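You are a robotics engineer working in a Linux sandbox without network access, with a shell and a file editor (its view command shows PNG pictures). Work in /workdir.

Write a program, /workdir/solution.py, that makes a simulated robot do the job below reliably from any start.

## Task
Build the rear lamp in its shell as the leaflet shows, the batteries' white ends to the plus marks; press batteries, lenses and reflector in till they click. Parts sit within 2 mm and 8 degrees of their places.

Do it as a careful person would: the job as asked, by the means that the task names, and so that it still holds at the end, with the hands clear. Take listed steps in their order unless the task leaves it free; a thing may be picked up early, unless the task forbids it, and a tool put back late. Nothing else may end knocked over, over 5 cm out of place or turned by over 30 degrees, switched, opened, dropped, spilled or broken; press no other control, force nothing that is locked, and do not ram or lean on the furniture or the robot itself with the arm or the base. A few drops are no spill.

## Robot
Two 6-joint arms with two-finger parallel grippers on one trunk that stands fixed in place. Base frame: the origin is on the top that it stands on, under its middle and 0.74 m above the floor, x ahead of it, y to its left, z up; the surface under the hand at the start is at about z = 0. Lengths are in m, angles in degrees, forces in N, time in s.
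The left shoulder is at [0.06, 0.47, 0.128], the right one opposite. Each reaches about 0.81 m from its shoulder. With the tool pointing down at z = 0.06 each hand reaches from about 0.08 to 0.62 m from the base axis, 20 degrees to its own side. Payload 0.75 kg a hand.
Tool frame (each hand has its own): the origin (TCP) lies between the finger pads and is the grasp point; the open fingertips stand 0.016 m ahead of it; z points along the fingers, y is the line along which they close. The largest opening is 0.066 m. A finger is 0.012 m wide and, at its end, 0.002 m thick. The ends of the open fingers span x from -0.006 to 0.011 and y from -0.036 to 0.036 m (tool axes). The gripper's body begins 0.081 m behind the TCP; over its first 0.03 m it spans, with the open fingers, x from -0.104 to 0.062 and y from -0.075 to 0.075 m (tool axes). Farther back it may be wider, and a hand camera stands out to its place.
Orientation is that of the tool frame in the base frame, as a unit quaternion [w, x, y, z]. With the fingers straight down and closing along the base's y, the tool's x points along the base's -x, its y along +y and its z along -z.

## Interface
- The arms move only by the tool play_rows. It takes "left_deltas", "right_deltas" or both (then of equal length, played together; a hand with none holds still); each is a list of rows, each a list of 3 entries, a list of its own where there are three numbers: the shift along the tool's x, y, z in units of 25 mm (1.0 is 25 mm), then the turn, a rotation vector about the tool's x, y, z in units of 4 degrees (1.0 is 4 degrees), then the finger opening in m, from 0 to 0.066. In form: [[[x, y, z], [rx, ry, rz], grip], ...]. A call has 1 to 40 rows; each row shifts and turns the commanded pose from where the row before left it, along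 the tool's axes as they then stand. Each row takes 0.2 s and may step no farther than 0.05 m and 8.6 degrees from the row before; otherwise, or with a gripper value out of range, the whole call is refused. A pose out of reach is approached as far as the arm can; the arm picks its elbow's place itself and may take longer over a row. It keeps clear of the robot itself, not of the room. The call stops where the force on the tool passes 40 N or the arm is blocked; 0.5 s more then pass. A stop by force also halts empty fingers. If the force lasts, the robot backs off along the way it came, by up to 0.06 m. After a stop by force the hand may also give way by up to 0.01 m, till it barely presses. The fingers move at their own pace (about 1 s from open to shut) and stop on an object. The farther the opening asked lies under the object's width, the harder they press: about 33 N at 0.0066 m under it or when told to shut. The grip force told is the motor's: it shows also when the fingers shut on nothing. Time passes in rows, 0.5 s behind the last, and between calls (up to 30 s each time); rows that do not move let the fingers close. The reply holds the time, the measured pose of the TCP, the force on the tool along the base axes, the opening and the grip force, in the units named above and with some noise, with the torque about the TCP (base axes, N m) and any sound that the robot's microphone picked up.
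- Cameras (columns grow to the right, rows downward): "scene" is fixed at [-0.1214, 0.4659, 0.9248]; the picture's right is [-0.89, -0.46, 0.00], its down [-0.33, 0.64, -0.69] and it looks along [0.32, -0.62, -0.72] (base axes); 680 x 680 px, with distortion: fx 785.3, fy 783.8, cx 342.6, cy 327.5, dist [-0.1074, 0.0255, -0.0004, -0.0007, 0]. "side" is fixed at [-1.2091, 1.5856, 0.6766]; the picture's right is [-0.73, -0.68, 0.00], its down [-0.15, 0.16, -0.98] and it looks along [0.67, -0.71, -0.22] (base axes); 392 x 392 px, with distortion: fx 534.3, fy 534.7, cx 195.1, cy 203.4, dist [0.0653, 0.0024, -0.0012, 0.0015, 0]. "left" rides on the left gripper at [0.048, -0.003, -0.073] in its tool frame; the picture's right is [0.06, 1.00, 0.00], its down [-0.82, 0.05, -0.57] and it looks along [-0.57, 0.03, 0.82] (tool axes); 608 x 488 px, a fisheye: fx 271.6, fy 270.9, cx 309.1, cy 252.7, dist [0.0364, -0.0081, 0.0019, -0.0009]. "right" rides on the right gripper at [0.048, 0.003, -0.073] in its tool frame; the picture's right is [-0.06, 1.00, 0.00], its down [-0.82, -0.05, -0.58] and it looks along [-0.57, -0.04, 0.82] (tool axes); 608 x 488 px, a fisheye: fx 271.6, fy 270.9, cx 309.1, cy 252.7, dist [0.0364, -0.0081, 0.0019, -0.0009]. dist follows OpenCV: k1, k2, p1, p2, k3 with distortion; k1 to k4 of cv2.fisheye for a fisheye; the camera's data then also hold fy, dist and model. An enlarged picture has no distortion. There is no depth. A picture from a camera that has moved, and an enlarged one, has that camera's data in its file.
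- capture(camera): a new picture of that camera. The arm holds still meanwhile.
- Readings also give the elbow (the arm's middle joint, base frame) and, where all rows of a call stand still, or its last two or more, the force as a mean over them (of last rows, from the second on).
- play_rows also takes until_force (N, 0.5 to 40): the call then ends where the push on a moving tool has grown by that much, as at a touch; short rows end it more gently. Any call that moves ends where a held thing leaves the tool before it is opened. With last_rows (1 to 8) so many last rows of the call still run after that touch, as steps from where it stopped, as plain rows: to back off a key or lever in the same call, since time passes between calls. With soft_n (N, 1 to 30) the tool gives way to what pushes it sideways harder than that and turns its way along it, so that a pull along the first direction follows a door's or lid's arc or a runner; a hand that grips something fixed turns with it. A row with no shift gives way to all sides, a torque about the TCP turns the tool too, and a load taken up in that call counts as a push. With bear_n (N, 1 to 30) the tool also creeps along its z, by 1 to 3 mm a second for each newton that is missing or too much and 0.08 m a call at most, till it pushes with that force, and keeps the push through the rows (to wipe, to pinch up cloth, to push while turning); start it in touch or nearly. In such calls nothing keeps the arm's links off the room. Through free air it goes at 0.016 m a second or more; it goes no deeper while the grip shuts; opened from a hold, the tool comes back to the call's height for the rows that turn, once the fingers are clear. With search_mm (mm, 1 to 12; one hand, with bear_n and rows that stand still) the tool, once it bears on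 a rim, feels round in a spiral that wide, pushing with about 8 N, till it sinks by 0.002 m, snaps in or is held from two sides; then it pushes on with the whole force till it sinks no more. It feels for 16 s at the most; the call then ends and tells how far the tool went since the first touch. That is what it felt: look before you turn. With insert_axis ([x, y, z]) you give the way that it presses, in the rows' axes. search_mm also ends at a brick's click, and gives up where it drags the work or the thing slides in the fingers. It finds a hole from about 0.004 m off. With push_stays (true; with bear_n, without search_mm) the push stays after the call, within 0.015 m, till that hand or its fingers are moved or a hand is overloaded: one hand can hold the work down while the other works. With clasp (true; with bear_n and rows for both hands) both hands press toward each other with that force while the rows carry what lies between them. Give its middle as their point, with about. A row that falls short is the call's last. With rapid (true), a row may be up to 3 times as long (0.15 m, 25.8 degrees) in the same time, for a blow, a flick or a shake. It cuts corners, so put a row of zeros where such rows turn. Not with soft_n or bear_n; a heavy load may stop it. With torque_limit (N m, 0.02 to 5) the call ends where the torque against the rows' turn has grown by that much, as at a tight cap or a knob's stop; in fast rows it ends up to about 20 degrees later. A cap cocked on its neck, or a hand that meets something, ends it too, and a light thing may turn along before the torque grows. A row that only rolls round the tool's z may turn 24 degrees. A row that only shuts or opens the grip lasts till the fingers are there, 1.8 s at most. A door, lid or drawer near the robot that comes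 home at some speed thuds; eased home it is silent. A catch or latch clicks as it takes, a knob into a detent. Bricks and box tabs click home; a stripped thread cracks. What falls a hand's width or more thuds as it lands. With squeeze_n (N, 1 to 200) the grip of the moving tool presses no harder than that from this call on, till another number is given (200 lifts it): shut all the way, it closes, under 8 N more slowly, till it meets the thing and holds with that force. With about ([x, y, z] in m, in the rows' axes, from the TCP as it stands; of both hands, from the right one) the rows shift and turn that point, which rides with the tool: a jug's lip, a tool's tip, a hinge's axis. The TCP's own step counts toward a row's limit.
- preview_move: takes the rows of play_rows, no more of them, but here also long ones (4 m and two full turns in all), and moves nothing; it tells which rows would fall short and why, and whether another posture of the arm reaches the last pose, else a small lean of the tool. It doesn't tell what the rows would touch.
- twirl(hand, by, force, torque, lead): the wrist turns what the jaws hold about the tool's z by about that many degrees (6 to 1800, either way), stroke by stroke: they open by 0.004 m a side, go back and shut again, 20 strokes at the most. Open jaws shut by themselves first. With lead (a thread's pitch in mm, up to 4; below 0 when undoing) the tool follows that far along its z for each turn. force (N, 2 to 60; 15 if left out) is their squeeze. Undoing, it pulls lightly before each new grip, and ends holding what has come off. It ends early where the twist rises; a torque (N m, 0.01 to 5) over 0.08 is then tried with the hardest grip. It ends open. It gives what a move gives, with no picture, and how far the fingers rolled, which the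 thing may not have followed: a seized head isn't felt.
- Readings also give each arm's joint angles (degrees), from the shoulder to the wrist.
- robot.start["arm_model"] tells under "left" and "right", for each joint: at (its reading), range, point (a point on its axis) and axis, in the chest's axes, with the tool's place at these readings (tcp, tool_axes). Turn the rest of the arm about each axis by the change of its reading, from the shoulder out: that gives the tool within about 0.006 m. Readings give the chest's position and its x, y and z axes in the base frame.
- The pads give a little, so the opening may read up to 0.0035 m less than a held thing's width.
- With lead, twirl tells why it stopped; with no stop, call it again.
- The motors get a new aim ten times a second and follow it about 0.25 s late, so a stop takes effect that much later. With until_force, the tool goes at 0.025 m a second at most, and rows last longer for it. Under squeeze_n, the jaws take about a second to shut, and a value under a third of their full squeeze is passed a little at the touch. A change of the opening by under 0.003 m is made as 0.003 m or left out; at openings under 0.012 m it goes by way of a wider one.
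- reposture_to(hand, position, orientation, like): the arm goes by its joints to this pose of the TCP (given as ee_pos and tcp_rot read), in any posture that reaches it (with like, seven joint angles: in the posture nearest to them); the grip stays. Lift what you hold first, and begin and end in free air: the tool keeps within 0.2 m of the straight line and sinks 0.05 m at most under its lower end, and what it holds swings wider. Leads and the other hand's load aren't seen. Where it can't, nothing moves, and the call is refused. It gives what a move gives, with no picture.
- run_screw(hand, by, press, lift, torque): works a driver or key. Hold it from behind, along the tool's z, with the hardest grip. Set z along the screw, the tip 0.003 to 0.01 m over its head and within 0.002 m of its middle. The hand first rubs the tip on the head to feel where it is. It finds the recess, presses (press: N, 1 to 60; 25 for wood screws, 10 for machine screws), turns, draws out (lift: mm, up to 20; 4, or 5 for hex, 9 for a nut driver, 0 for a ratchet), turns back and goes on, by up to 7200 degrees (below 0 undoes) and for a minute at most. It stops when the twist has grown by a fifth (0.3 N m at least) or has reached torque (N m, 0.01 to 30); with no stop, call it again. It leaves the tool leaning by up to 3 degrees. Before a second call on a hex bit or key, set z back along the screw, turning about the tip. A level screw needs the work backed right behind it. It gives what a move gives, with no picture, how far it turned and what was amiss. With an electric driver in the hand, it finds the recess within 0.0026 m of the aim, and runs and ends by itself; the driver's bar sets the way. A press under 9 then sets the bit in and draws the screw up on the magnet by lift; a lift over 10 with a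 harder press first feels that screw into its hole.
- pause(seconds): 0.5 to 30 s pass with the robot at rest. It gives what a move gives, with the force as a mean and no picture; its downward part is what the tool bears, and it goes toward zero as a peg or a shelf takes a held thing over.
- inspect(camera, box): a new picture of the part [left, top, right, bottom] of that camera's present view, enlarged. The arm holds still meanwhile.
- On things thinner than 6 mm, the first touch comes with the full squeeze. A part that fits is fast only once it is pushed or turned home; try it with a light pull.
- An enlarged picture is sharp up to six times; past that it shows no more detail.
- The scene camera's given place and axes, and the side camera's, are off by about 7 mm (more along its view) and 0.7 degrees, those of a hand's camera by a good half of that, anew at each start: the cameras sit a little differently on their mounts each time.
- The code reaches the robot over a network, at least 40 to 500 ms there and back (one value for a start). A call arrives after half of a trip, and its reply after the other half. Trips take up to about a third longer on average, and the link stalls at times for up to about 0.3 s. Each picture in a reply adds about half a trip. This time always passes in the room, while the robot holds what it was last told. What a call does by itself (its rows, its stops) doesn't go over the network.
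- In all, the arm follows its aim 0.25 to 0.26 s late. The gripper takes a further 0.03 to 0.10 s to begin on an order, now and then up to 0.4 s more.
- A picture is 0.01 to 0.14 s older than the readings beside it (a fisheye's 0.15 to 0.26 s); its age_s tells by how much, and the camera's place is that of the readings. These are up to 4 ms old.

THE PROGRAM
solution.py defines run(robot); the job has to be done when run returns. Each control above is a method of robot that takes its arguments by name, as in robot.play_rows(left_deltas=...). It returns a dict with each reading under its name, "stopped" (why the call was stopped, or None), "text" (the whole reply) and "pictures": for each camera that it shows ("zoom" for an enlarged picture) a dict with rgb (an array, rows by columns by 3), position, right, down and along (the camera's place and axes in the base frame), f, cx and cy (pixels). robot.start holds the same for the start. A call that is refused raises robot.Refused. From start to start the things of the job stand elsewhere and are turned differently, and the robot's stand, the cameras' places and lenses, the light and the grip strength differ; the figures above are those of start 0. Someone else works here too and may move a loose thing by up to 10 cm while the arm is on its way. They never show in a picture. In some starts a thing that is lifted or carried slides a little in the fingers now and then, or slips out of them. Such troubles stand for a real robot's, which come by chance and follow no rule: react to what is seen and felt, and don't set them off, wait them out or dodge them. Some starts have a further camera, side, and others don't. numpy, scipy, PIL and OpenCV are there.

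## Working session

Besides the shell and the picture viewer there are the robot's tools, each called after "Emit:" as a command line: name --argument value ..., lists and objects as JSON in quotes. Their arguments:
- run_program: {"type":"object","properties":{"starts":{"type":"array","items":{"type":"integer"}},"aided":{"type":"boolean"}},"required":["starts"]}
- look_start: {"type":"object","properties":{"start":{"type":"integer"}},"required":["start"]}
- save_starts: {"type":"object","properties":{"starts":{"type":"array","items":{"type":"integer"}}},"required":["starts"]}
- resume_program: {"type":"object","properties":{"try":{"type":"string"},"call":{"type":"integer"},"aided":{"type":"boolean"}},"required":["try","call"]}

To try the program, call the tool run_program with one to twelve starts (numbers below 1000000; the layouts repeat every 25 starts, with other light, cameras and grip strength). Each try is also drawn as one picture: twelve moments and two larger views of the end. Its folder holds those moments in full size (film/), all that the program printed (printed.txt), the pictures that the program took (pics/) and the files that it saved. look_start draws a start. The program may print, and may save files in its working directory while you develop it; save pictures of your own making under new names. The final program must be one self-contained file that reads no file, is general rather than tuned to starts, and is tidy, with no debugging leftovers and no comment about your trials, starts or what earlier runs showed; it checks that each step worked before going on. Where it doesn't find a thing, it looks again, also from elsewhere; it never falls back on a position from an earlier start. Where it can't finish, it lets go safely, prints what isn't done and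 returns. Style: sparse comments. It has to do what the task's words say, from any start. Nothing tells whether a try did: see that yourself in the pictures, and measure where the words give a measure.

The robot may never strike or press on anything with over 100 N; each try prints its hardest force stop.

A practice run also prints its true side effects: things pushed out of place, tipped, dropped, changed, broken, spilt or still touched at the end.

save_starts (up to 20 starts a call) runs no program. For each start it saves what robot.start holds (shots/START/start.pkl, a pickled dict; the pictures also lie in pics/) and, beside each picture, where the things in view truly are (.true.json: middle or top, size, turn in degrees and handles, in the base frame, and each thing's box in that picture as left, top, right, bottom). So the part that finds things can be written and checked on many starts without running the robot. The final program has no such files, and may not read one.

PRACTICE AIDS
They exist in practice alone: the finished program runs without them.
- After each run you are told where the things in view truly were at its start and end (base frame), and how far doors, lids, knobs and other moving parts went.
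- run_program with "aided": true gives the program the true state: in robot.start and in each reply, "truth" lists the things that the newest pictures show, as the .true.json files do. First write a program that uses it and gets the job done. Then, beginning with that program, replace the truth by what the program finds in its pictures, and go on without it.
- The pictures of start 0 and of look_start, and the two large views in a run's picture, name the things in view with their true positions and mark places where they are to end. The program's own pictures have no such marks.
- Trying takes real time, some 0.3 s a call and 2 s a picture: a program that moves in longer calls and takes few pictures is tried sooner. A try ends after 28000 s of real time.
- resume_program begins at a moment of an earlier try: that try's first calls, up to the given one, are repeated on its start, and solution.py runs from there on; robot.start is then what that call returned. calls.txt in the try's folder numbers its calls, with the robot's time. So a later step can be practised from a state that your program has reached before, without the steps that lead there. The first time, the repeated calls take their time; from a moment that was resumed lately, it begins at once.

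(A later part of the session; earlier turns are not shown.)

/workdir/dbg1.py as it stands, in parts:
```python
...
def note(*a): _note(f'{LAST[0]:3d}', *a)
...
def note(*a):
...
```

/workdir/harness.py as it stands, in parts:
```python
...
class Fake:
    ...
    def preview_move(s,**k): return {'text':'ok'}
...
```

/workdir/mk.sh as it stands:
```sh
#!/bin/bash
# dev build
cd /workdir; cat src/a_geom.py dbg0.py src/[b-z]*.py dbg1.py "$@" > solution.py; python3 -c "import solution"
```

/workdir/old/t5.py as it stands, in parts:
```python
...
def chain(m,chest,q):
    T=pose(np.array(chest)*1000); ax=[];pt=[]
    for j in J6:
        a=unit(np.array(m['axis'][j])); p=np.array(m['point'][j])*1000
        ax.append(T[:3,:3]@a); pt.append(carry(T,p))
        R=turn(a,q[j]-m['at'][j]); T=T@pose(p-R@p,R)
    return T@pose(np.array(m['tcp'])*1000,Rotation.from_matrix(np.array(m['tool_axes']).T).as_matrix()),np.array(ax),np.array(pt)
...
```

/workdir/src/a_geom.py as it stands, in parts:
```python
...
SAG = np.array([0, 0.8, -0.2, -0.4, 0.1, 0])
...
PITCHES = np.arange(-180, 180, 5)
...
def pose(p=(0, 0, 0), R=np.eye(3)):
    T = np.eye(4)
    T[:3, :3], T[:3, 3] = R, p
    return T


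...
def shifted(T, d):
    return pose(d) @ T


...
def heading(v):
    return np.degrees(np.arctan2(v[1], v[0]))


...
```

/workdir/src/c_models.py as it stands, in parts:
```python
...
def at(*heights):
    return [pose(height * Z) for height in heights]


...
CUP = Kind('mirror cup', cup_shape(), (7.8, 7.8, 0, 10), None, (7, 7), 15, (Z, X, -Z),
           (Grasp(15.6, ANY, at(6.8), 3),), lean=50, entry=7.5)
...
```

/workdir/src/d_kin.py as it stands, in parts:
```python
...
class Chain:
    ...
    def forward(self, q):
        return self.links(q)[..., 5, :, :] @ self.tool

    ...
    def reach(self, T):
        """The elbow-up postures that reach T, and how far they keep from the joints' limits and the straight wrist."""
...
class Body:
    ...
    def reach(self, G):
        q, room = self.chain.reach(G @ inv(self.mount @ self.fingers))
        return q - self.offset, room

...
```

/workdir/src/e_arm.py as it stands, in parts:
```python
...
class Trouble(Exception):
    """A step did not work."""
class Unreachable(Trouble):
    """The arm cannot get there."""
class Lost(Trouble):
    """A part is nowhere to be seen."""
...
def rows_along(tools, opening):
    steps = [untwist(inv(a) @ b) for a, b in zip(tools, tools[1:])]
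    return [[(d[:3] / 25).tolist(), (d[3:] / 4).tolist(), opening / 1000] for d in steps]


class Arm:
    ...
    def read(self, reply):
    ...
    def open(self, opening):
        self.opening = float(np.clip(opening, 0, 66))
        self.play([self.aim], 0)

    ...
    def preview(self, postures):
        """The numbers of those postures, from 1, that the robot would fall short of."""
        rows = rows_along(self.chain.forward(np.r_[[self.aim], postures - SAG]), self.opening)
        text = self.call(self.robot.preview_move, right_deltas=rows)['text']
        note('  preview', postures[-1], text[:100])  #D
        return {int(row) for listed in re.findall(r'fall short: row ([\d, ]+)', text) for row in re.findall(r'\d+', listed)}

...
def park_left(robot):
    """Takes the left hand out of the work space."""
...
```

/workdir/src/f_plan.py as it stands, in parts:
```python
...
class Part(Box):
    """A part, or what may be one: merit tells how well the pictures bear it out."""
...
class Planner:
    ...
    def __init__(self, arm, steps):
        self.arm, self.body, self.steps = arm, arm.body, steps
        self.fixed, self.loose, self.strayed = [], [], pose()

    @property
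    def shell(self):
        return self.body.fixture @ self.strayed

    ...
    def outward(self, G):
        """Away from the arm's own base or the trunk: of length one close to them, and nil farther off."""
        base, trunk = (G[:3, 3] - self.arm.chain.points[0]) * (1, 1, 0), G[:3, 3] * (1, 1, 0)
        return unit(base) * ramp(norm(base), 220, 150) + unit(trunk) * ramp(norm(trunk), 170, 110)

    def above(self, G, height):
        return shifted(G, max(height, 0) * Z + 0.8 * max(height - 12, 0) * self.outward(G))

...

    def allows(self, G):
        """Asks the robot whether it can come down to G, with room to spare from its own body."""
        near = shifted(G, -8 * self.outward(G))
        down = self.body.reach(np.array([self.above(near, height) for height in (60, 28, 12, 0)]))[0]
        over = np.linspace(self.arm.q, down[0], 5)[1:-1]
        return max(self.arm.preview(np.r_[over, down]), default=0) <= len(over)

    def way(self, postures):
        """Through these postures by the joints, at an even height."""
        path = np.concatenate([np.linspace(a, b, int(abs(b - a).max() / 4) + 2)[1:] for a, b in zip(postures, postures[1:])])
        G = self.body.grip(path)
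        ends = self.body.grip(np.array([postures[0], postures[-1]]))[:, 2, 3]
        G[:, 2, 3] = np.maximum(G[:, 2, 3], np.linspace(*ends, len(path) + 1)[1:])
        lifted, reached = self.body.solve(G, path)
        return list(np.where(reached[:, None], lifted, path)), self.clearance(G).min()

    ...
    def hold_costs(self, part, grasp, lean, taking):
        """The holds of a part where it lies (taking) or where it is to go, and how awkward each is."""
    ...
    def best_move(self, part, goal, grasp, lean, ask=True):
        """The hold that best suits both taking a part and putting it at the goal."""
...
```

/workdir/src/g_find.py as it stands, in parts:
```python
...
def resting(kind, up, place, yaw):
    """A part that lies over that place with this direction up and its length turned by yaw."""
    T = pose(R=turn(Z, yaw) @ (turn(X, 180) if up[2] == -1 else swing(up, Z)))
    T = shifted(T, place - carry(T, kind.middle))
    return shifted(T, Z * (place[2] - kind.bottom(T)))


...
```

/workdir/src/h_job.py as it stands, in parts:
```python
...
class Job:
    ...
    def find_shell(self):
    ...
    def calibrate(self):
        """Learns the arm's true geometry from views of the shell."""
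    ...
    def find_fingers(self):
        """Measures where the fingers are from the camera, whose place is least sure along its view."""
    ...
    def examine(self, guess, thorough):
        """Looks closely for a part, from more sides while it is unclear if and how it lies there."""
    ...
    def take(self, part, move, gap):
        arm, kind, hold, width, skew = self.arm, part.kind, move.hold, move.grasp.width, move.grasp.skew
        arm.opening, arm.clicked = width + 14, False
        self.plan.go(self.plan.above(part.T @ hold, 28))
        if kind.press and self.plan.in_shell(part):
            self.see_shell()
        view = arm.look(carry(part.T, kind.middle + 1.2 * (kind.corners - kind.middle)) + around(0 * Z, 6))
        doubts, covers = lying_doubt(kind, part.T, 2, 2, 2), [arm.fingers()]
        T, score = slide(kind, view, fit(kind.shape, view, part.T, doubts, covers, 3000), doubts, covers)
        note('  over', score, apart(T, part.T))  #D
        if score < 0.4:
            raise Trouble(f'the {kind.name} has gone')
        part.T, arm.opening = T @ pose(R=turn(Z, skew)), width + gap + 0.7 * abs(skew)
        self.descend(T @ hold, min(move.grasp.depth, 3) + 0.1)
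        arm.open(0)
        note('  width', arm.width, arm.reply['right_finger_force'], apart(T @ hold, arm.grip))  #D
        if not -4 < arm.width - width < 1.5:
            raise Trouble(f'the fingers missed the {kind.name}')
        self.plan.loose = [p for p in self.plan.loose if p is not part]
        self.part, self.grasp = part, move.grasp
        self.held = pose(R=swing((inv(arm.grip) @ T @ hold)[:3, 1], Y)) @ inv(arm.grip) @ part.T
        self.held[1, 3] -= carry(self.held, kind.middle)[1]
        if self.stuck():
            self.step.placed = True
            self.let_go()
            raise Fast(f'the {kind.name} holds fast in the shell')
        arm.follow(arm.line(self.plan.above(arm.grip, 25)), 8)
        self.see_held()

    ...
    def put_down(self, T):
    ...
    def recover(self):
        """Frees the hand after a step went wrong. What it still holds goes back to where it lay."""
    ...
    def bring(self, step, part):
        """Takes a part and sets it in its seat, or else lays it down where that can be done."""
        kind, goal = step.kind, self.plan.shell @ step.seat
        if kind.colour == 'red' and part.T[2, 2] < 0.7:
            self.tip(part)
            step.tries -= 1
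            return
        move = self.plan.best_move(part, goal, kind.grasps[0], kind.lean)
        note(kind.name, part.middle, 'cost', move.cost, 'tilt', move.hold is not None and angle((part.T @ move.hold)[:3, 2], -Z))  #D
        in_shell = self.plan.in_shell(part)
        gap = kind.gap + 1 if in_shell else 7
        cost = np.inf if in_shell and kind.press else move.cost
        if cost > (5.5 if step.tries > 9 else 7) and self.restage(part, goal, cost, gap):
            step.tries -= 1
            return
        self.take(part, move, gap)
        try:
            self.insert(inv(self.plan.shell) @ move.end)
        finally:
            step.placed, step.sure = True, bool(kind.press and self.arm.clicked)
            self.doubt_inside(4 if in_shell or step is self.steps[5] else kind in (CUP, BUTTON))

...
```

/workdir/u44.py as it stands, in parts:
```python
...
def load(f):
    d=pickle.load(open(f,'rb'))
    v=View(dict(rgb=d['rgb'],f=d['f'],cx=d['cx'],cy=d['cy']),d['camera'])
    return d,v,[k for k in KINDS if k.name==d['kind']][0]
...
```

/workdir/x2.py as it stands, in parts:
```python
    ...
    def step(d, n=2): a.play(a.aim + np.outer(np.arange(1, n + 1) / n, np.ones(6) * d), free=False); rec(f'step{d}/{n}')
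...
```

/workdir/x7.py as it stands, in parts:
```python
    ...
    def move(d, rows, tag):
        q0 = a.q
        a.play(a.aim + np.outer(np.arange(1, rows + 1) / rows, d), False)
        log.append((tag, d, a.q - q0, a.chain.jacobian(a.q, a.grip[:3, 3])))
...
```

```bash
cd /workdir; python3 - <<'P'
import json,glob,numpy as np
f=sorted(glob.glob('shots/5/pics/*.true.json'))[0]; print(open(f).read()[:500])
P
ls shots/5 shots/5/pics
```

```text
{"time_s": 0.0, "things": [{"name": "circuit board", "centre": [0.229, -0.167, 0.01], "size": [0.098, 0.017, 0.013], "yaw": -24.0, "tilt": 0, "foot_top_z": [0.004, 0.017]}, {"name": "mirror cup", "centre": [0.135, -0.376, 0.005], "size": [0.014, 0.014, 0.01], "yaw": 42.0, "tilt": 0, "foot_top_z": [0.0, 0.01]}, {"name": "mirror cup", "centre": [0.355, -0.359, 0.009], "size": [0.014, 0.014, 0.01], "yaw": 85.0, "tilt": 0, "foot_top_z": [0.004, 0.014]}, {"name": "lamp button", "centre": [0.425, -0.1
shots/5:
pics
start.pkl

shots/5/pics:
000_left.json
000_left.png
000_left.true.json
000_right.json
000_right.png
000_right.true.json
000_scene.json
000_scene.png
000_scene.true.json
000_side.json
000_side.png
000_side.true.json
```

```bash
cd /workdir; python3 - <<'P'
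import json,glob,numpy as np
names={'circuit board','mirror cup','lamp button','battery','side lens','lamp lens','reflector'}
rows=[]
for d in glob.glob('shots/*'):
    s=int(d.split('/')[1]); seen={}
    for f in glob.glob(d+'/pics/*.true.json'):
        for t in json.load(open(f))['things']:
            if t['name'] in names:
                m=t['centre']; seen[(t['name'],round(m[0],3),round(m[1],3))]=t['yaw']
    for (n,x,y),m in seen.items(): rows.append((np.hypot(x-.06,y+.47),np.hypot(x,y),s,n,x,y,m))
rows.sort()
print(len(rows))
for r in rows[:12]: print('%.3f %.3f'%r[:2],r[2:])
print()
for r in sorted(rows,key=lambda r:r[1])[:6]: print('%.3f %.3f'%r[:2],r[2:])
print()
for r in rows[-5:]: print('%.3f %.3f'%r[:2],r[2:])
P
grep -n "FOLDED\|STRETCHED\|^PITCHES\|^SAG" src/*.py | head; sed -n 139,200p src/c_models.py; for f in runs/0[4-6]*_start{5,30,55,130,155}/log.txt; do echo $f $(grep -c preview $f) $(grep -c TROUBLE $f); done 2>/dev/null
```

```text
250
0.120 0.400 (5, 'mirror cup', 0.135, -0.376, 42.0)
0.159 0.340 (19, 'reflector', 0.114, -0.32, 133.0)
0.165 0.330 (8, 'reflector', 0.108, -0.312, 114.0)
0.167 0.324 (11, 'circuit board', 0.101, -0.308, 118.0)
0.172 0.398 (17, 'side lens', 0.185, -0.352, 180.0)
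0.179 0.313 (18, 'side lens', 0.102, -0.296, 164.0)
0.187 0.372 (0, 'mirror cup', 0.179, -0.326, 88.0)
0.188 0.311 (22, 'reflector', 0.113, -0.29, 142.0)
0.188 0.312 (12, 'lamp lens', 0.115, -0.29, 152.0)
0.190 0.424 (6, 'battery', 0.218, -0.364, -90.0)
0.194 0.426 (12, 'battery', 0.222, -0.364, -98.0)
0.194 0.281 (6, 'reflector', 0.051, -0.276, 97.0)

0.399 0.118 (23, 'mirror cup', 0.093, -0.072, -43.0)
0.430 0.136 (2, 'lamp lens', 0.128, -0.045, 144.0)
0.426 0.137 (4, 'mirror cup', 0.128, -0.049, -144.0)
0.426 0.140 (8, 'side lens', 0.131, -0.05, -120.0)
0.429 0.141 (16, 'lamp lens', 0.133, -0.047, 3.0)
0.403 0.142 (19, 'mirror cup', 0.122, -0.072, 94.0)

0.604 0.510 (17, 'mirror cup', 0.506, -0.063, -89.0)
0.615 0.432 (3, 'lamp lens', 0.431, 0.021, -139.0)
0.616 0.404 (22, 'mirror cup', 0.402, 0.042, -32.0)
0.637 0.402 (8, 'mirror cup', 0.396, 0.071, -45.0)
0.647 0.508 (14, 'side lens', 0.508, -0.003, 78.0)
src/a_geom.py:24:SAG = np.array([0, 0.8, -0.2, -0.4, 0.1, 0])
src/a_geom.py:27:STRETCHED, FOLDED = 55.0, 130.0
src/a_geom.py:47:PITCHES = np.arange(-180, 180, 5)
src/f_plan.py:95:        elbow = q[..., 2] - np.clip(q[..., 2], STRETCHED, FOLDED)
src/f_plan.py:110:        if q[2] > STRETCHED:
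src/f_plan.py:154:        cost += abs(pitches - pitch) / 15 + 10 * (far - 1) + np.where((G[:, 2, 3] < 38) | (q[:, 2] > FOLDED), np.inf, 0)
class Grasp:
    """A way to hold a part of that width there: the fingers close along an aim's y, and their tips go that deep past it.
    The hand may pitch freely, and take any of the spins about the part's z. Fingers that close askew turn the part."""

    def __init__(self, width, spins, aims, depth, costs=0, skew=0):
        self.width, self.spins, self.depth, self.skew = width, np.array(spins), depth, skew
        holds = np.array([aim @ pose(R=hand_down(0, pitch)) @ pose(depth * Z) for aim in aims for pitch in PITCHES])
        self.holds = np.array([pose(R=turn(Z, spin)) @ holds for spin in spins])
        self.costs = np.repeat(costs + np.zeros(len(aims)), len(PITCHES))


@dataclass(eq=False)
class Kind:
    """A kind of part: its looks, how it lies, how it is held and how it goes in."""
    name: str
    shape: Shape
    size: tuple           # half its length and width, its lowest and highest z
    colour: str           # None for a mirror
    patch: tuple          # half sizes of its coloured patch from above
    fold: int             # the turn about z after which it is the same
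    rests: tuple          # directions that may point up as it lies, the usual one first
    grasps: tuple         # the first is for fitting it, others only for taking it to a better place
    lean: float           # how far the hand may lean when it puts the part in
    entry: float          # how far above its seat it begins to engage
    hover: float = 21     # how far above its seat it is clear of all the other parts
    release: float = 0    # how far above its seat it is let go; below zero the fingers push it home
    press: tuple = None   # for a part that clicks: finger opening and turn to press on its top
    gap: float = 4.5      # how far the fingers can open in the shell

    def __post_init__(self):
        x, y, low, high = self.size
        self.low, self.high = np.array([-x, -y, low]), np.array([x, y, high])
        self.middle, self.round, self.long = (self.low + self.high) / 2, self.fold < 90, x > 40
        self.corners = np.array(list(product(*zip(self.low, self.high))))
        self.level = 0.8 * np.ptp(self.corners @ self.rests[0])

    def bottom(self, T):
        if self.round:
            return carry(T, [self.low[2] * Z, self.high[2] * Z])[:, 2].min() - self.high[0] * norm(T[:2, 2])
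        return carry(T, self.corners)[:, 2].min()


def at(*heights):
    return [pose(height * Z) for height in heights]


def fallen_grasp(roll):
    """A shallow hold from above, of a lens or reflector that lies rolled onto its side or back."""
    width, height = (22, 8) if roll % 180 else (23.6, 6)
    aims = [pose(11 * Z, turn(X, -roll)) @ pose((x, 0, height), turn(Z, spin))
            for spin in (0, 180) for x in (0, -20, 20, -40, 40)]
    return Grasp(width, (0,), aims, 3, (0, 0.7, 0.7, 1.2, 1.2) * 2)


ANY = range(0, 360, 15)
END_ON = np.array([pose(R=turn(X, 90)), pose(R=turn(X, -90))])
FETCHING = (Grasp(23.6, (0, 180), [pose((x, 0, 16)) for x in (-20, 20, -40, 40)], 5, (0.7, 0.7, 1.2, 1.2)),
            *(Grasp(23.6, (0, 180), at(16), 5, 2.5, skew) for skew in (-40, 40)))

BOARD = Kind('circuit board', board_shape(), (49, 8.5, 0, 9), 'green', (49, 8), 360, (Z,),
             (Grasp(11.8, (0, 90, 180, 270), at(6), 2),), lean=20, entry=7)
CUP = Kind('mirror cup', cup_shape(), (7.8, 7.8, 0, 10), None, (7, 7), 15, (Z, X, -Z),
runs/055_start5/log.txt 14 0
runs/0[4-6]*_start30/log.txt
runs/042_start55/log.txt 83 0
runs/056_start130/log.txt 155 1
runs/060_start155/log.txt 83 0
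```

```bash
cd /workdir; cat > x17.py <<'P'


def build(self):
    park_left(self.robot); self.find_shell(); self.calibrate(); self.find_fingers()
    plan = self.plan
    part = self.examine(Part(CUP, pose((135, -376, 0))), False)
    self.plan.fixed = self.plan.fixed
    note('PART', part.middle)
    G, cost = plan.hold_costs(part, CUP.grasps[0], 52, True)
    put = plan.hold_costs(Part(CUP, plan.shell @ self.steps[1].seat), CUP.grasps[0], CUP.lean, False)[1].min(0)
    note('finite', np.isfinite(cost).sum())
    for idx in np.argsort(cost, None)[:min(110, np.isfinite(cost).sum())]:
        a, k = np.unravel_index(idx, cost.shape)
        g, res = G[a, k], []
        for m in 8, 4, 0:
            near = shifted(g, -m * plan.outward(g))
            down = self.body.reach(np.array([plan.above(near, h) for h in (60, 28, 12, 0)]))[0]
            over = np.linspace(self.arm.q, down[0], 5)[1:-1]
            rows = rows_along(self.arm.chain.forward(np.r_[[self.arm.aim], np.r_[over, down] - SAG]), self.arm.opening)
            text = self.robot.preview_move(right_deltas=rows)['text']
            bad = sorted({int(row) for listed in re.findall(r'fall short: row ([\d, ]+)', text) for row in re.findall(r'\d+', listed)})
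            res.append(''.join(map(str, bad)) or '-')
            if m == 8: first = text
            if not bad: break
        note('HOLD', round(cost[a, k], 1), round(put[k], 1), int(heading(-g[:3, 0])), PITCHES[k], np.round(self.body.reach(g)[0]).astype(int).tolist(), res, '#', first[:260].replace('\n', ' '))
    raise Lost('probe')
Job.build = build
P
./mk.sh x17.py
```

```text
(no output)
```

Emit:
run_program --starts '[180]'

```text
start 180: the program ran to its end; ended at 104 s after 348 calls; force stops 0; side effects: none; picture: runs/064_start180/film.png
truly, at the start (base frame, m): circuit board middle [0.229, -0.167, 0.01], turned -24.0 degrees; mirror cup middle [0.135, -0.376, 0.005], turned 42.0 degrees; mirror cup middle [0.355, -0.359, 0.009], turned 85.0 degrees; lamp button middle [0.425, -0.157, 0.01], turned 107.0 degrees; battery middle [0.239, -0.281, 0.009], turned -68.0 degrees; side lens middle [0.094, -0.117, 0.003], turned 32.0 degrees; battery middle [0.279, -0.346, 0.009], turned -88.0 degrees; side lens middle [0.4, -0.33, 0.007], turned 157.0 degrees; lamp lens middle [0.373, -0.044, 0.015], turned -53.0 degrees; reflector middle [0.394, -0.442, 0.014], turned 56.0 degrees; new jockey wheel middle [0.238, 0.355, 0.015], turned -90.0 degrees; cage plate middle [0.44, 0.222, 0.014], turned -90.0 degrees; new jockey wheel middle [0.238, 0.27, 0.015], turned -90.0 degrees; leaflet middle [0.629, 0.25, 0.133], turned -90.0 degrees; lamp shell middle [0.33, -0.21, 0.012], turned -90.0 degrees; thumb nut middle [0.277, 0.188, 0.013], turned -90.0 degrees
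truly, at the end (base frame, m): circuit board middle [0.229, -0.167, 0.01], turned -24.0 degrees; mirror cup middle [0.135, -0.376, 0.005], turned 42.0 degrees; mirror cup middle [0.355, -0.359, 0.009], turned 85.0 degrees; lamp button middle [0.425, -0.157, 0.01], turned 107.0 degrees; battery middle [0.239, -0.281, 0.009], turned -68.0 degrees; side lens middle [0.094, -0.117, 0.003], turned 32.0 degrees; battery middle [0.279, -0.346, 0.009], turned -88.0 degrees; side lens middle [0.4, -0.33, 0.007], turned 157.0 degrees; lamp lens middle [0.373, -0.044, 0.015], turned -53.0 degrees; reflector middle [0.394, -0.442, 0.014], turned 56.0 degrees; lamp shell middle [0.33, -0.21, 0.012], turned -90.0 degrees; new jockey wheel middle [0.238, 0.355, 0.015], turned -90.0 degrees; leaflet middle [0.61, -0.261, 0.133], turned -91.0 degrees; cage plate middle [0.44, 0.222, 0.014], turned -90.0 degrees; new jockey wheel middle [0.238, 0.27, 0.015], turned -90.0 degrees; scrap tray middle [0.295, 0.082, 0.011], turned -90.0 degrees
Stopped: probe. Not fitted: circuit board, mirror cup, mirror cup, button, battery, battery, lamp lens, reflector, side lens, side lens.
```

```bash
cd /workdir; cp old/final3.py solution.py; grep "PART\|finite" runs/064_start180/log.txt; grep HOLD runs/064_start180/log.txt | cut -d'#' -f1 | cut -c10- | sed 's/, /,/g' | awk 'NR<=60' | paste - - ; grep HOLD runs/064_start180/log.txt | cut -d'#' -f2 | sed 's/[0-9.]\+/N/g' | sort | uniq -c | sort -rn | head -4; grep HOLD runs/064_start180/log.txt | cut -d'#' -f1 | awk -F'] ' '{print $2}' | tr -d "0-9" | sort | uniq -c
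```

```text
 11 PART [ 144.34 -376.55    5.81]
 11 finite 113
2.20 1.40 45 -35 [46,4,141,1,73,1] ['6','6','-'] 	2.20 1.00 45 -30 [47,-1,144,1,70,1] ['6','6','-'] 
2.30 1.40 60 -35 [54,3,142,-3,73,-4] ['-'] 	2.30 1.40 29 -35 [39,3,142,6,72,6] ['56','56','6'] 
2.30 1.00 60 -30 [53,-1,144,-3,69,-5] ['6','-'] 	2.30 1.00 29 -30 [40,-1,145,5,69,6] ['56','56','6'] 
2.40 1.80 60 -40 [54,8,139,-3,76,-4] ['6','-'] 	2.40 0.70 45 -25 [47,-5,147,1,66,1] ['6','6','-'] 
2.40 1.40 75 -35 [61,3,143,-8,72,-9] ['56','6','6'] 	2.50 0.70 60 -25 [53,-5,147,-3,66,-5] ['6','-'] 
2.50 1.00 75 -30 [60,-2,145,-7,69,-10] ['56','6','6'] 	2.50 0.70 29 -25 [40,-5,147,5,66,7] ['567','56','6'] 
2.50 1.40 14 -35 [32,2,143,10,71,10] ['56','56','56'] 	2.60 1.80 75 -40 [62,7,140,-8,75,-8] ['56','6','6'] 
2.60 1.00 14 -30 [33,-2,146,10,68,12] ['567','567','567'] 	2.70 0.70 75 -25 [59,-6,148,-7,65,-11] ['56','6','6'] 
2.70 1.80 14 -40 [31,7,141,11,75,9] ['56','56','56'] 	2.80 0.40 45 -20 [47,-10,149,1,63,1] ['6','6','-'] 
2.80 1.40 90 -35 [69,1,145,-12,70,-13] ['567','567','567'] 	2.80 0.70 14 -25 [34,-6,148,9,65,13] ['56','56','56'] 
2.90 1.80 90 -40 [70,5,142,-13,74,-12] ['567','567','567'] 	2.90 1.00 90 -30 [67,-3,147,-12,67,-15] ['567','567','567'] 
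3.00 1.40 0 -35 [24,1,146,15,70,15] ['567','567','567'] 	3.00 0.40 60 -20 [52,-10,150,-3,63,-6] ['6','-'] 
3.00 1.80 0 -40 [23,5,143,15,73,13] ['567','567','567'] 	3.00 1.80 45 -40 [46,8,139,1,76,1] ['6','-'] 
3.10 1.00 0 -30 [26,-4,148,14,67,17] ['567','567','567'] 	3.10 0.40 29 -20 [41,-10,150,5,63,8] ['56','56','6'] 
3.10 1.80 29 -40 [39,8,139,6,76,5] ['56','56','6'] 	3.10 0.70 90 -25 [65,-8,149,-11,64,-18] ['567','567','567'] 
3.30 0.70 0 -25 [28,-8,150,13,64,20] ['567','567','567'] 	3.40 2.30 60 -45 [54,12,137,-4,79,-3] ['-'] 
3.40 1.40 105 -35 [76,-1,148,-17,69,-18] ['567','567','567'] 	3.40 1.80 105 -40 [78,3,145,-18,71,-15] ['567','567','567'] 
3.40 0.40 75 -20 [58,-11,150,-6,62,-13] ['56','56','6'] 	3.50 2.30 75 -45 [63,11,138,-8,78,-7] ['56','6','6'] 
3.50 1.00 105 -30 [74,-5,150,-16,66,-20] ['567','567','567'] 	3.50 inf -89 35 [68,0,145,-13,71,166] ['567','567','567'] 
3.60 0.40 14 -20 [36,-11,151,8,62,16] ['56','56','567'] 	3.60 2.30 14 -45 [30,11,139,11,78,8] ['56','56','56'] 
3.60 inf 179 35 [25,-1,146,15,71,-165] ['567','567','567'] 	3.60 inf -165 35 [32,1,144,11,72,-170] ['567','567','567'] 
3.60 inf -104 35 [61,1,144,-8,73,171] ['567','67','67'] 	3.60 1.40 -15 -35 [17,-2,149,19,68,19] ['567','567','567'] 
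3.70 inf -74 35 [75,-2,148,-17,70,162] ['4567','567','567'] 	3.70 inf -89 40 [69,4,143,-13,75,168] ['567','567','567'] 
3.70 1.80 -15 -40 [15,3,147,20,71,16] ['567','567','567'] 	3.70 2.30 90 -45 [71,10,140,-13,77,-10] ['567','567','567'] 
3.70 inf 179 40 [23,3,144,16,74,-167] ['567','567','567'] 	3.80 0.70 105 -25 [71,-10,152,-15,63,-24] ['567','567','567'] 
3.80 inf -165 40 [31,5,142,11,76,-171] ['567','567','567'] 	3.80 inf -104 40 [62,6,141,-8,76,172] ['567','67','67'] 
3.80 inf -74 40 [77,2,146,-18,73,164] ['567','567','567'] 	3.80 0.20 45 -15 [47,-14,152,1,60,2] ['6','6','-'] 
3.80 1.00 -15 -30 [19,-6,151,18,65,22] ['567','567','567'] 	3.90 0.40 90 -20 [63,-12,152,-10,61,-20] ['567','567','567'] 
3.90 inf 164 35 [17,-3,149,20,69,-161] ['567','567','567'] 	3.90 2.30 0 -45 [22,9,141,16,76,11] ['567','567','567'] 
4.00 0.40 0 -20 [31,-13,152,12,61,23] ['567','567','567'] 	4.00 inf -74 30 [73,-7,150,-16,67,159] ['4567','567','567'] 
     55  right hand would fall short: row N, N, N (row N: the arm would meet the robot's body; short by N m and N degrees; no clear posture reaches the last pose from here)
     19  right hand would fall short: row N, N, N, N (row N: the arm would meet the robot's body; short by N m and N degrees; no clear posture reaches the last pose from here)
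     13  right hand would fall short: row N, N (row N: the arm would meet the robot's body; short by N m and N degrees; no clear posture reaches the last pose from here)
      7  right hand would fall short: row N (row N: the arm would meet the robot's body; short by N m and N degrees; another posture of the arm reaches the last pose)
     97 ['', '', ''
      5 ['', '', '-'
      6 ['', '-'
      2 ['-'
```

```bash
cd /workdir; python3 - <<'P'
import re
p='src/f_plan.py'; s=open(p).read()
old=s[s.index("    def allows(self, G):"):s.index("    def way(self, postures):")]
new='''    def allows(self, G):
        """Asks the robot whether it can come down to G, with room to spare from its own body."""
        if G.tobytes() not in self.answers:
            near = shifted(G, -self.spare * self.outward(G))
            down = self.body.reach(np.array([self.above(near, height) for height in (60, 28, 12, 0)]))[0]
            over = np.linspace(self.arm.q, down[0], 5)[1:-1]
            self.answers[G.tobytes()] = max(self.arm.preview(np.r_[over, down]), default=0) <= len(over)
        return self.answers[G.tobytes()]

'''
print(old)
s=s.replace(old,new)
s=s.replace("        self.fixed, self.loose, self.strayed = [], [], pose()\n","        self.fixed, self.loose, self.strayed = [], [], pose()\n        self.spare, self.answers = 8, {}\n")
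open(p,'w').write(s)
P
grep -n "out of reach" -B6 -A2 src/h_job.py | sed -n 1,60p; grep -n "class Step" -A14 src/*.py; sed -n 1,150p src/e_arm.py | grep -v '  #D$'
```

```text
    def allows(self, G):
        """Asks the robot whether it can come down to G, with room to spare from its own body."""
        near = shifted(G, -8 * self.outward(G))
        down = self.body.reach(np.array([self.above(near, height) for height in (60, 28, 12, 0)]))[0]
        over = np.linspace(self.arm.q, down[0], 5)[1:-1]
        return max(self.arm.preview(np.r_[over, down]), default=0) <= len(over)


316-
317-    def tip(self, part):
318-        """Turns a fallen part a quarter toward upright: sets it on its edge, and pushes it over."""
319-        roll = 90 * round(heading((part.T[2, 2], part.T[2, 1])) / 90)
320-        move = self.plan.best_move(part, part.T, fallen_grasp(roll), 52)
321-        if np.isinf(move.cost):
322:            raise Unreachable(f'the {part.kind.name} is out of reach')
323-        places = self.free_places(part) + [np.r_[part.middle[:2], part.kind.bottom(part.T)]]
324-        T = self.plan.best_edge(part, move.hold, roll, places)
--
331-        note('  restage', move.cost, after)  #D
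332-        if move.cost + 1.5 < direct and after + 0.5 < direct:
333-            self.take(part, move, gap)
334-            self.put_down(move.end)
335-            return True
336-        if np.isinf(direct):
337:            raise Trouble(f'the {part.kind.name} is out of reach')
338-
339-    def recover(self):
src/c_models.py:226:class Step:
src/c_models.py-227-    kind: Kind
src/c_models.py-228-    seat: np.ndarray      # in the shell's frame
src/c_models.py-229-    placed: bool = False  # a part has been left there
src/c_models.py-230-    sure: bool = False    # and has been seen or heard to sit right
src/c_models.py-231-    tries: int = 10
src/c_models.py-232-
src/c_models.py-233-
src/c_models.py-234-def leaflet():
src/c_models.py-235-    return [Step(BOARD, BOARD_SEAT), *(Step(kind, BOARD_SEAT @ seat) for kind, seat in ON_BOARD),
src/c_models.py-236-            *(Step(BATTERY, pose((-POCKET, side * 24.5, 11.5), turn(X, 90))) for side in (-1, 1)),
src/c_models.py-237-            Step(LENS, pose((POCKET, 0, 2.7), turn(Z, 90))), Step(REFLECTOR, pose((-POCKET, 0, 2.7), turn(Z, 90))),
src/c_models.py-238-            *(Step(SIDE, pose((0, side * 61.6, 13.6))) for side in (-1, 1))]


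# ---------------------------------------------------------------- moving

class Trouble(Exception):
    """A step did not work."""


class Unreachable(Trouble):
    """The arm cannot get there."""


class Lost(Trouble):
    """A part is nowhere to be seen."""


class Fast(Trouble):
    """A part holds fast in the shell."""


def rows_along(tools, opening):
    steps = [untwist(inv(a) @ b) for a, b in zip(tools, tools[1:])]
    return [[(d[:3] / 25).tolist(), (d[3:] / 4).tolist(), opening / 1000] for d in steps]


class Arm:
    """The right arm. Poses are those of the grip, the point between the fingertips."""

    def __init__(self, robot):
        self.robot, self.chain = robot, Chain(robot.start, 'right')
        self.clicked = False
        self.read(robot.start)
        self.aim, self.opening = self.q - SAG, 66.0
        self.lens = robot.start['pictures']['right']
        self.body = Body(self.chain, inv(self.tool) @ camera_pose(self.lens))

    def read(self, reply):
        w, x, y, z = reply['right_tcp_rot']
        self.tool = pose(1000 * np.array(reply['right_ee_pos']), Rotation.from_quat([x, y, z, w]).as_matrix())
        q = np.array(reply['right_joint angles'])[self.chain.used]
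        T = self.chain.forward(q)
        J = self.chain.jacobian(q, T[:3, 3])
        self.q = q + np.linalg.solve(J.T @ J + 2 * np.eye(6), J.T @ apart(self.tool, T))
        self.width, self.stopped = 1000 * reply['right_width'], reply.get('stopped')
        self.force = np.array(reply['right_wrist_force'])
        if 'out of reach' in reply.get('text', ''):
            self.stopped = self.stopped or 'a row fell short'

    @property
    def grip(self):
        return self.body.grip(self.q)

    def call(self, control, **arguments):
        """Any reply may bring a sound: a snap is a part's click, a pop is a part that comes out again."""
        try:
            reply = control(**arguments)
        except self.robot.Refused as refusal:
            raise Trouble(f'the robot refused: {refusal}') from refusal
        for sound in re.findall(r'\b(?:snap|pop)\b', f"{reply.get('heard')} {reply.get('text')}"):
            self.clicked = sound == 'snap'
        return reply

    def play(self, aims, idle=5.0):
        """Commands these postures, one a row. Up to the idle force, the joints are within their play of the aim."""
        before, aims = self.q, np.r_[[self.aim], aims]
        rows = rows_along(self.chain.forward(np.r_[aims, [aims[-1]] * 2]), self.opening)
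        for first in range(0, len(rows), 40):
            self.read(self.call(self.robot.play_rows, right_deltas=rows[first:first + 40]))
            self.aim = self.q - SAG if self.stopped else aims[:first + 41][-1]
            if self.stopped:
                raise Trouble(f'the arm stopped: {self.stopped}')
        if abs(self.force).max() < idle:
            way, slack = np.sign(aims[-1] - aims[-2]), self.aim + SAG - self.q
            slack += 0.5 * (way * PLAY - slack) * (way * (self.q - before) > 0.1)
            self.aim = self.q - SAG + np.clip(slack, -PLAY - 0.2, PLAY + 0.2)

    def follow(self, postures, stride=25.0):
        """Moves through these postures in rows of at most that stride."""
        path = np.r_[[self.q], postures]
        aims = [self.aim]
        for a, b in zip(path, path[1:]):
            slack = np.clip(aims[-1] + SAG - a + 6 * (b - a), -PLAY, PLAY)
            aims += [a - SAG + slack, b - SAG + slack]
        aims = np.array(aims)
        tools = self.chain.forward(aims)
        steps = apart(tools[1:], tools[:-1])
        rows = np.maximum(norm(steps[:, :3], axis=1) / stride, norm(steps[:, 3:], axis=1) / min(6.5, stride))
        marks = np.r_[0, np.cumsum(rows + 1e-6)]
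        at = np.linspace(0, marks[-1], int(np.ceil(marks[-1])) + 1)[1:]
        self.play(np.array([np.interp(at, marks, joint) for joint in aims.T]).T, 5 + stride)

    def line(self, G, q=None):
        """The postures along the straight way to G."""
        q = self.q if q is None else q
        start = self.body.grip(q)
        d = apart(G, start)
        count = int(max(norm(d[:3]) / 6, norm(d[3:]) / 5)) + 1
        postures = []
        for share in np.arange(1, count + 1) / count:
            q, reached = self.body.solve(pose(start[:3, 3] + share * d[:3], turn(d[3:], share) @ start[:3, :3]), q)
            if not reached:
                raise Unreachable('out of reach')
            postures.append(q)
        return postures

    def nudge(self, G, stride=2.0):
        """One short move toward G, which first takes up the joints' play."""
        step, slack = self.line(G)[-1] - self.q, self.aim + SAG - self.q
        way = np.sign(step) * (abs(step) > FINE)
        taut = self.aim + way * np.maximum(0.9 * PLAY - way * slack, 0)
        count = int(np.clip(norm(apart(G, self.grip)[:3]) / stride + 1, 1, 38))
        self.play(taut + np.outer(np.arange(count + 1) / count, 0.85 * abs(way) * step))

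    def settle(self, G, within=0.6, rounds=6):
        """Brings the grip to G; height counts for less than the other directions."""
        for _ in range(rounds):
            miss = apart(G, self.grip)
            if norm(miss * (1, 1, 0.5, 0.6, 0.6, 0.8)) < within:
                return
            self.nudge(G)

    def bear(self, force):
        """Pushes straight down with about that force: each joint is aimed past where it stands by its share of the load."""
        load = -force * np.degrees(self.chain.jacobian(self.q, self.tool[:3, 3])[2]) / 1000
        lead = load / STIFFNESS + PLAY * np.clip(load, -1, 1)
        self.play(np.linspace(self.aim, self.q - SAG + lead, 4)[1:], 0)

    def relax(self):
        """Takes the load off the joints."""
        self.play(np.linspace(self.aim, self.q - SAG, 4)[1:], 0)

    def open(self, opening):
        self.opening = float(np.clip(opening, 0, 66))
        self.play([self.aim], 0)

    def look(self, points):
        """An enlarged picture of the hand camera that holds these points."""
        camera = self.body.camera(self.q)
        seen = carry(inv(camera), points)
        seen = np.clip(seen[:, :2] / np.maximum(seen[:, 2:], 1), -1.3, 1.3)
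        want = (seen.min(0) + seen.max(0)) / 2 + np.array([[-0.5], [0.5]]) * max(np.ptp(seen, axis=0).max(), 0.38)
        box = np.arctan(want)
        for _ in range(30):
            corners = np.array([(x, y) for x in box[:, 0] for y in box[:, 1]])
            r = norm(corners, axis=1, keepdims=True) + 1e-9
```

```bash
cd /workdir; python3 - <<'P'
p='src/h_job.py'; s=open(p).read()
s=s.replace("""        if np.isinf(direct):
            raise Trouble(f'the {part.kind.name} is out of reach')""","""        if np.isinf(direct):
            raise Unreachable(f'the {part.kind.name} is out of reach')""")
s=s.replace("""        self.part, self.grasp = part, move.grasp
""","""        self.part, self.grasp, self.plan.spare = part, move.grasp, SPARE
""")
old="""                step.tries -= 1
                self.recover()
"""
assert s.count(old)==1
s=s.replace(old,"""                step.tries -= 1
                if isinstance(trouble, Unreachable):
                    self.plan.spare /= 2.5
                self.recover()
""")
open(p,'w').write(s)
p='src/f_plan.py'; s=open(p).read()
s=s.replace("self.spare, self.answers = 8, {}","self.spare, self.answers = SPARE, {}")
open(p,'w').write(s)
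P
sed -n 1,62p src/a_geom.py
```

```text
"""Builds the rear lamp with the right arm, guided by its hand camera.

Edge models of the shell and the parts are fitted to enlarged pictures. Views of the shell calibrate the arm; then each
part is found, measured in the fingers, set in, and checked by sight and by its click. Lengths are in mm, angles in degrees.
"""
import re
from contextlib import suppress
from dataclasses import dataclass
from itertools import chain, product

import cv2
import numpy as np
from scipy import ndimage
from scipy.optimize import least_squares
from scipy.spatial import ConvexHull
from scipy.spatial.transform import Rotation

X, Y, Z = np.eye(3)
norm = np.linalg.norm

# For each joint: a middling angle, the lag from friction, the droop, the least step worth making, and N m a degree.
READY = np.array([0.0, -5, 95, 0, 90, 0])
PLAY = np.array([0.12, 0.72, 0.32, 0.14, 0.12, 0.15])
SAG = np.array([0, 0.8, -0.2, -0.4, 0.1, 0])
FINE = np.array([0.04, 0.05, 0.05, 0.08, 0.08, 0.15])
STIFFNESS = np.array([3, 4, 4, 2, 2.6, 1])
STRETCHED, FOLDED = 55.0, 130.0

# The hand's shape, measured from the point between its fingertips.
FINGERTIPS = (3.8, 0, 16)
FINGER_TIP = np.array([(5.15, -0.1, 0), (-5.15, -0.1, 0), (-5.15, 1.5, 0), (5.15, 1.5, 0)])
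FINGER_TAPER = np.array([(0.22, 0.075, -1), (-0.36, 0.095, -1), (-0.36, 0.36, -1), (0.21, 0.42, -1)])
CAMERA = np.array([44.0, 0, -88.5])
BULK = np.array([(x, y * side, z) for side in (-1, 1) for x, y, z in (
    (62, 21, -97), (50, 21, -85), (70, 21, -125), (15, 75, -97), (-15, 75, -97),
    (-60, 21, -120), (-108, 21, -127), (-129, 21, -166), (0, 40, -215))], float)
OUTLINE = np.r_[BULK, [(x, y * side, z) for side in (-1, 1) for x, y, z in (
    (0, 28, 0), (0, 46, -40), (0, 48, -97), (-35, 0, -97), (0, 40, -150))]]

# The height to travel at, and the places on the bench to look at.
TRAVEL = 60.0
MIDDLE = np.array([290.0, -210])
SURVEY = MIDDLE + [(0, 0), (0, 190), (-150, 150), (-150, -30), (-40, -190), (140, -200), (140, 0), (130, 190)]
OUTSKIRTS = MIDDLE + [(40, -320), (-190, 60), (-70, 310), (90, 300)]

CORNERS = ((1, 1), (-1, 1), (-1, -1), (1, -1))
PITCHES = np.arange(-180, 180, 5)


# ---------------------------------------------------------------- poses

def unit(v):
    return v / (norm(v, axis=-1, keepdims=True) + 1e-12)


def ramp(value, low, high):
    return np.clip((value - low) / (high - low), 0, 1)


def turn(axis, degrees):
    return Rotation.from_rotvec(np.radians(degrees) * np.asarray(axis, float)).as_matrix()
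```

```bash
cd /workdir; python3 - <<'P'
p='src/a_geom.py'; s=open(p).read()
s=s.replace("""# The height to travel at, and the places on the bench to look at.
TRAVEL = 60.0
""","""# The height to travel at, the room to leave from the robot's own body, and the places on the bench to look at.
TRAVEL, SPARE = 60.0, 8.0
""")
open(p,'w').write(s)
P
cat > x18.py <<'P'


_build = Job.build
def build(self):
    park_left(self.robot); self.find_shell(); self.calibrate(); self.find_fingers()
    plan = self.plan
    self.step = self.steps[1]
    plan.spare = 0.5
    part = self.examine(Part(CUP, pose((135, -376, 0))), False)
    move = plan.best_move(part, plan.shell @ self.step.seat, CUP.grasps[0], CUP.lean)
    note('MOVE', move.cost, heading(-(part.T @ move.hold)[:3, 0]))
    self.take(part, move, 7)
    note('TAKEN')
    self.put_down(resting(CUP, Z, self.plan.shell[:3, 3] + (-70, -70, 0), 0))
    raise Lost('probe')
Job.build = build
P
./mk.sh x18.py
```

```text
(no output)
```

Emit:
run_program --starts '[180,130,55]'

```text
start 180: the program ran to its end; ended at 59 s after 32 calls; force stops 0; side effects: none; picture: runs/065_start180/film.png
truly, at the start (base frame, m): circuit board middle [0.229, -0.167, 0.01], turned -24.0 degrees; mirror cup middle [0.135, -0.376, 0.005], turned 42.0 degrees; mirror cup middle [0.355, -0.359, 0.009], turned 85.0 degrees; lamp button middle [0.425, -0.157, 0.01], turned 107.0 degrees; battery middle [0.239, -0.281, 0.009], turned -68.0 degrees; side lens middle [0.094, -0.117, 0.003], turned 32.0 degrees; battery middle [0.279, -0.346, 0.009], turned -88.0 degrees; side lens middle [0.4, -0.33, 0.007], turned 157.0 degrees; lamp lens middle [0.373, -0.044, 0.015], turned -53.0 degrees; reflector middle [0.394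, -0.442, 0.014], turned 56.0 degrees; new jockey wheel middle [0.238, 0.355, 0.015], turned -90.0 degrees; cage plate middle [0.44, 0.222, 0.014], turned -90.0 degrees; new jockey wheel middle [0.238, 0.27, 0.015], turned -90.0 degrees; leaflet middle [0.629, 0.25, 0.133], turned -90.0 degrees; lamp shell middle [0.33, -0.21, 0.012], turned -90.0 degrees; thumb nut middle [0.277, 0.188, 0.013], turned -90.0 degrees
truly, at the end (base frame, m): circuit board middle [0.229, -0.167, 0.01], turned -24.0 degrees; mirror cup middle [0.135, -0.376, 0.005], turned 42.0 degrees; mirror cup middle [0.355, -0.359, 0.009], turned 85.0 degrees; lamp button middle [0.425, -0.157, 0.01], turned 107.0 degrees; battery middle [0.239, -0.281, 0.009], turned -68.0 degrees; side lens middle [0.094, -0.117, 0.003], turned 32.0 degrees; battery middle [0.279, -0.346, 0.009], turned -88.0 degrees; side lens middle [0.4, -0.33, 0.007], turned 157.0 degrees; lamp lens middle [0.373, -0.044, 0.015], turned -53.0 degrees; reflector middle [0.394, -0.442, 0.014], turned 56.0 degrees; lamp shell middle [0.33, -0.21, 0.012], turned -90.0 degrees; new jockey wheel middle [0.238, 0.355, 0.015], turned -90.0 degrees; leaflet middle [0.61, -0.261, 0.133], turned -91.0 degrees; cage plate middle [0.44, 0.222, 0.014], turned -90.0 degrees; new jockey wheel middle [0.238, 0.27, 0.015], turned -90.0 degrees; scrap tray middle [0.295, 0.082, 0.011], turned -90.0 degrees
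Stopped: the arm stopped: a row fell short. Not fitted: circuit board, mirror cup, mirror cup, button, battery, battery, lamp lens, reflector, side lens, side lens.

start 130: the program ran to its end; ended at 56 s after 32 calls; force stops 0; side effects: none; picture: runs/065_start130/film.png
truly, at the start (base frame, m): circuit board middle [0.229, -0.167, 0.01], turned -24.0 degrees; mirror cup middle [0.135, -0.376, 0.005], turned 42.0 degrees; mirror cup middle [0.355, -0.359, 0.009], turned 85.0 degrees; lamp button middle [0.425, -0.157, 0.01], turned 107.0 degrees; battery middle [0.239, -0.281, 0.009], turned -68.0 degrees; side lens middle [0.094, -0.117, 0.003], turned 32.0 degrees; battery middle [0.279, -0.346, 0.009], turned -88.0 degrees; side lens middle [0.4, -0.33, 0.007], turned 157.0 degrees; lamp lens middle [0.373, -0.044, 0.015], turned -53.0 degrees; reflector middle [0.394, -0.442, 0.014], turned 56.0 degrees; new jockey wheel middle [0.238, 0.355, 0.015], turned -90.0 degrees; cage plate middle [0.44, 0.222, 0.014], turned -90.0 degrees; new jockey wheel middle [0.238, 0.27, 0.015], turned -90.0 degrees; leaflet middle [0.629, 0.25, 0.133], turned -90.0 degrees; thumb nut middle [0.277, 0.188, 0.013], turned -90.0 degrees; lamp shell middle [0.33, -0.21, 0.012], turned -90.0 degrees
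truly, at the end (base frame, m): circuit board middle [0.229, -0.167, 0.01], turned -24.0 degrees; mirror cup middle [0.135, -0.376, 0.005], turned 42.0 degrees; mirror cup middle [0.355, -0.359, 0.009], turned 85.0 degrees; lamp button middle [0.425, -0.157, 0.01], turned 107.0 degrees; battery middle [0.239, -0.281, 0.009], turned -68.0 degrees; side lens middle [0.094, -0.117, 0.003], turned 32.0 degrees; battery middle [0.279, -0.346, 0.009], turned -88.0 degrees; side lens middle [0.4, -0.33, 0.007], turned 157.0 degrees; lamp lens middle [0.373, -0.044, 0.015], turned -53.0 degrees; reflector middle [0.394, -0.442, 0.014], turned 56.0 degrees; lamp shell middle [0.33, -0.21, 0.012], turned -90.0 degrees; new jockey wheel middle [0.238, 0.355, 0.015], turned -90.0 degrees; leaflet middle [0.61, -0.261, 0.133], turned -91.0 degrees; cage plate middle [0.44, 0.222, 0.014], turned -90.0 degrees; new jockey wheel middle [0.238, 0.27, 0.015], turned -90.0 degrees; scrap tray middle [0.295, 0.082, 0.011], turned -90.0 degrees
Stopped: the arm stopped: a row fell short. Not fitted: circuit board, mirror cup, mirror cup, button, battery, battery, lamp lens, reflector, side lens, side lens.

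start 55: the program ran to its end; ended at 58 s after 32 calls; force stops 0; side effects: none; picture: runs/065_start55/film.png
truly, at the start (base frame, m): circuit board middle [0.229, -0.167, 0.01], turned -24.0 degrees; mirror cup middle [0.135, -0.376, 0.005], turned 42.0 degrees; mirror cup middle [0.355, -0.359, 0.009], turned 85.0 degrees; lamp button middle [0.425, -0.157, 0.01], turned 107.0 degrees; battery middle [0.239, -0.281, 0.009], turned -68.0 degrees; side lens middle [0.094, -0.117, 0.003], turned 32.0 degrees; battery middle [0.279, -0.346, 0.009], turned -88.0 degrees; side lens middle [0.4, -0.33, 0.007], turned 157.0 degrees; lamp lens middle [0.373, -0.044, 0.015], turned -53.0 degrees; reflector middle [0.394, -0.442, 0.014], turned 56.0 degrees; new jockey wheel middle [0.238, 0.355, 0.015], turned -90.0 degrees; cage plate middle [0.44, 0.222, 0.014], turned -90.0 degrees; new jockey wheel middle [0.238, 0.27, 0.015], turned -90.0 degrees; leaflet middle [0.629, 0.25, 0.133], turned -90.0 degrees; thumb nut middle [0.277, 0.188, 0.013], turned -90.0 degrees; sixteen-tooth cog middle [0.168, 0.71, 0.021], turned -90.0 degrees
truly, at the end (base frame, m): circuit board middle [0.229, -0.167, 0.01], turned -24.0 degrees; mirror cup middle [0.135, -0.376, 0.005], turned 42.0 degrees; mirror cup middle [0.355, -0.359, 0.009], turned 85.0 degrees; lamp button middle [0.425, -0.157, 0.01], turned 107.0 degrees; battery middle [0.239, -0.281, 0.009], turned -68.0 degrees; side lens middle [0.094, -0.117, 0.003], turned 32.0 degrees; battery middle [0.279, -0.346, 0.009], turned -88.0 degrees; side lens middle [0.4, -0.33, 0.007], turned 157.0 degrees; lamp lens middle [0.373, -0.044, 0.015], turned -53.0 degrees; reflector middle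 [0.394, -0.442, 0.014], turned 56.0 degrees; lamp shell middle [0.33, -0.21, 0.012], turned -90.0 degrees; new jockey wheel middle [0.238, 0.355, 0.015], turned -90.0 degrees; leaflet middle [0.61, -0.261, 0.133], turned -91.0 degrees; cage plate middle [0.44, 0.222, 0.014], turned -90.0 degrees; new jockey wheel middle [0.238, 0.27, 0.015], turned -90.0 degrees; scrap tray middle [0.295, 0.082, 0.011], turned -90.0 degrees
Stopped: the arm stopped: a row fell short. Not fitted: circuit board, mirror cup, mirror cup, button, battery, battery, lamp lens, reflector, side lens, side lens.
```

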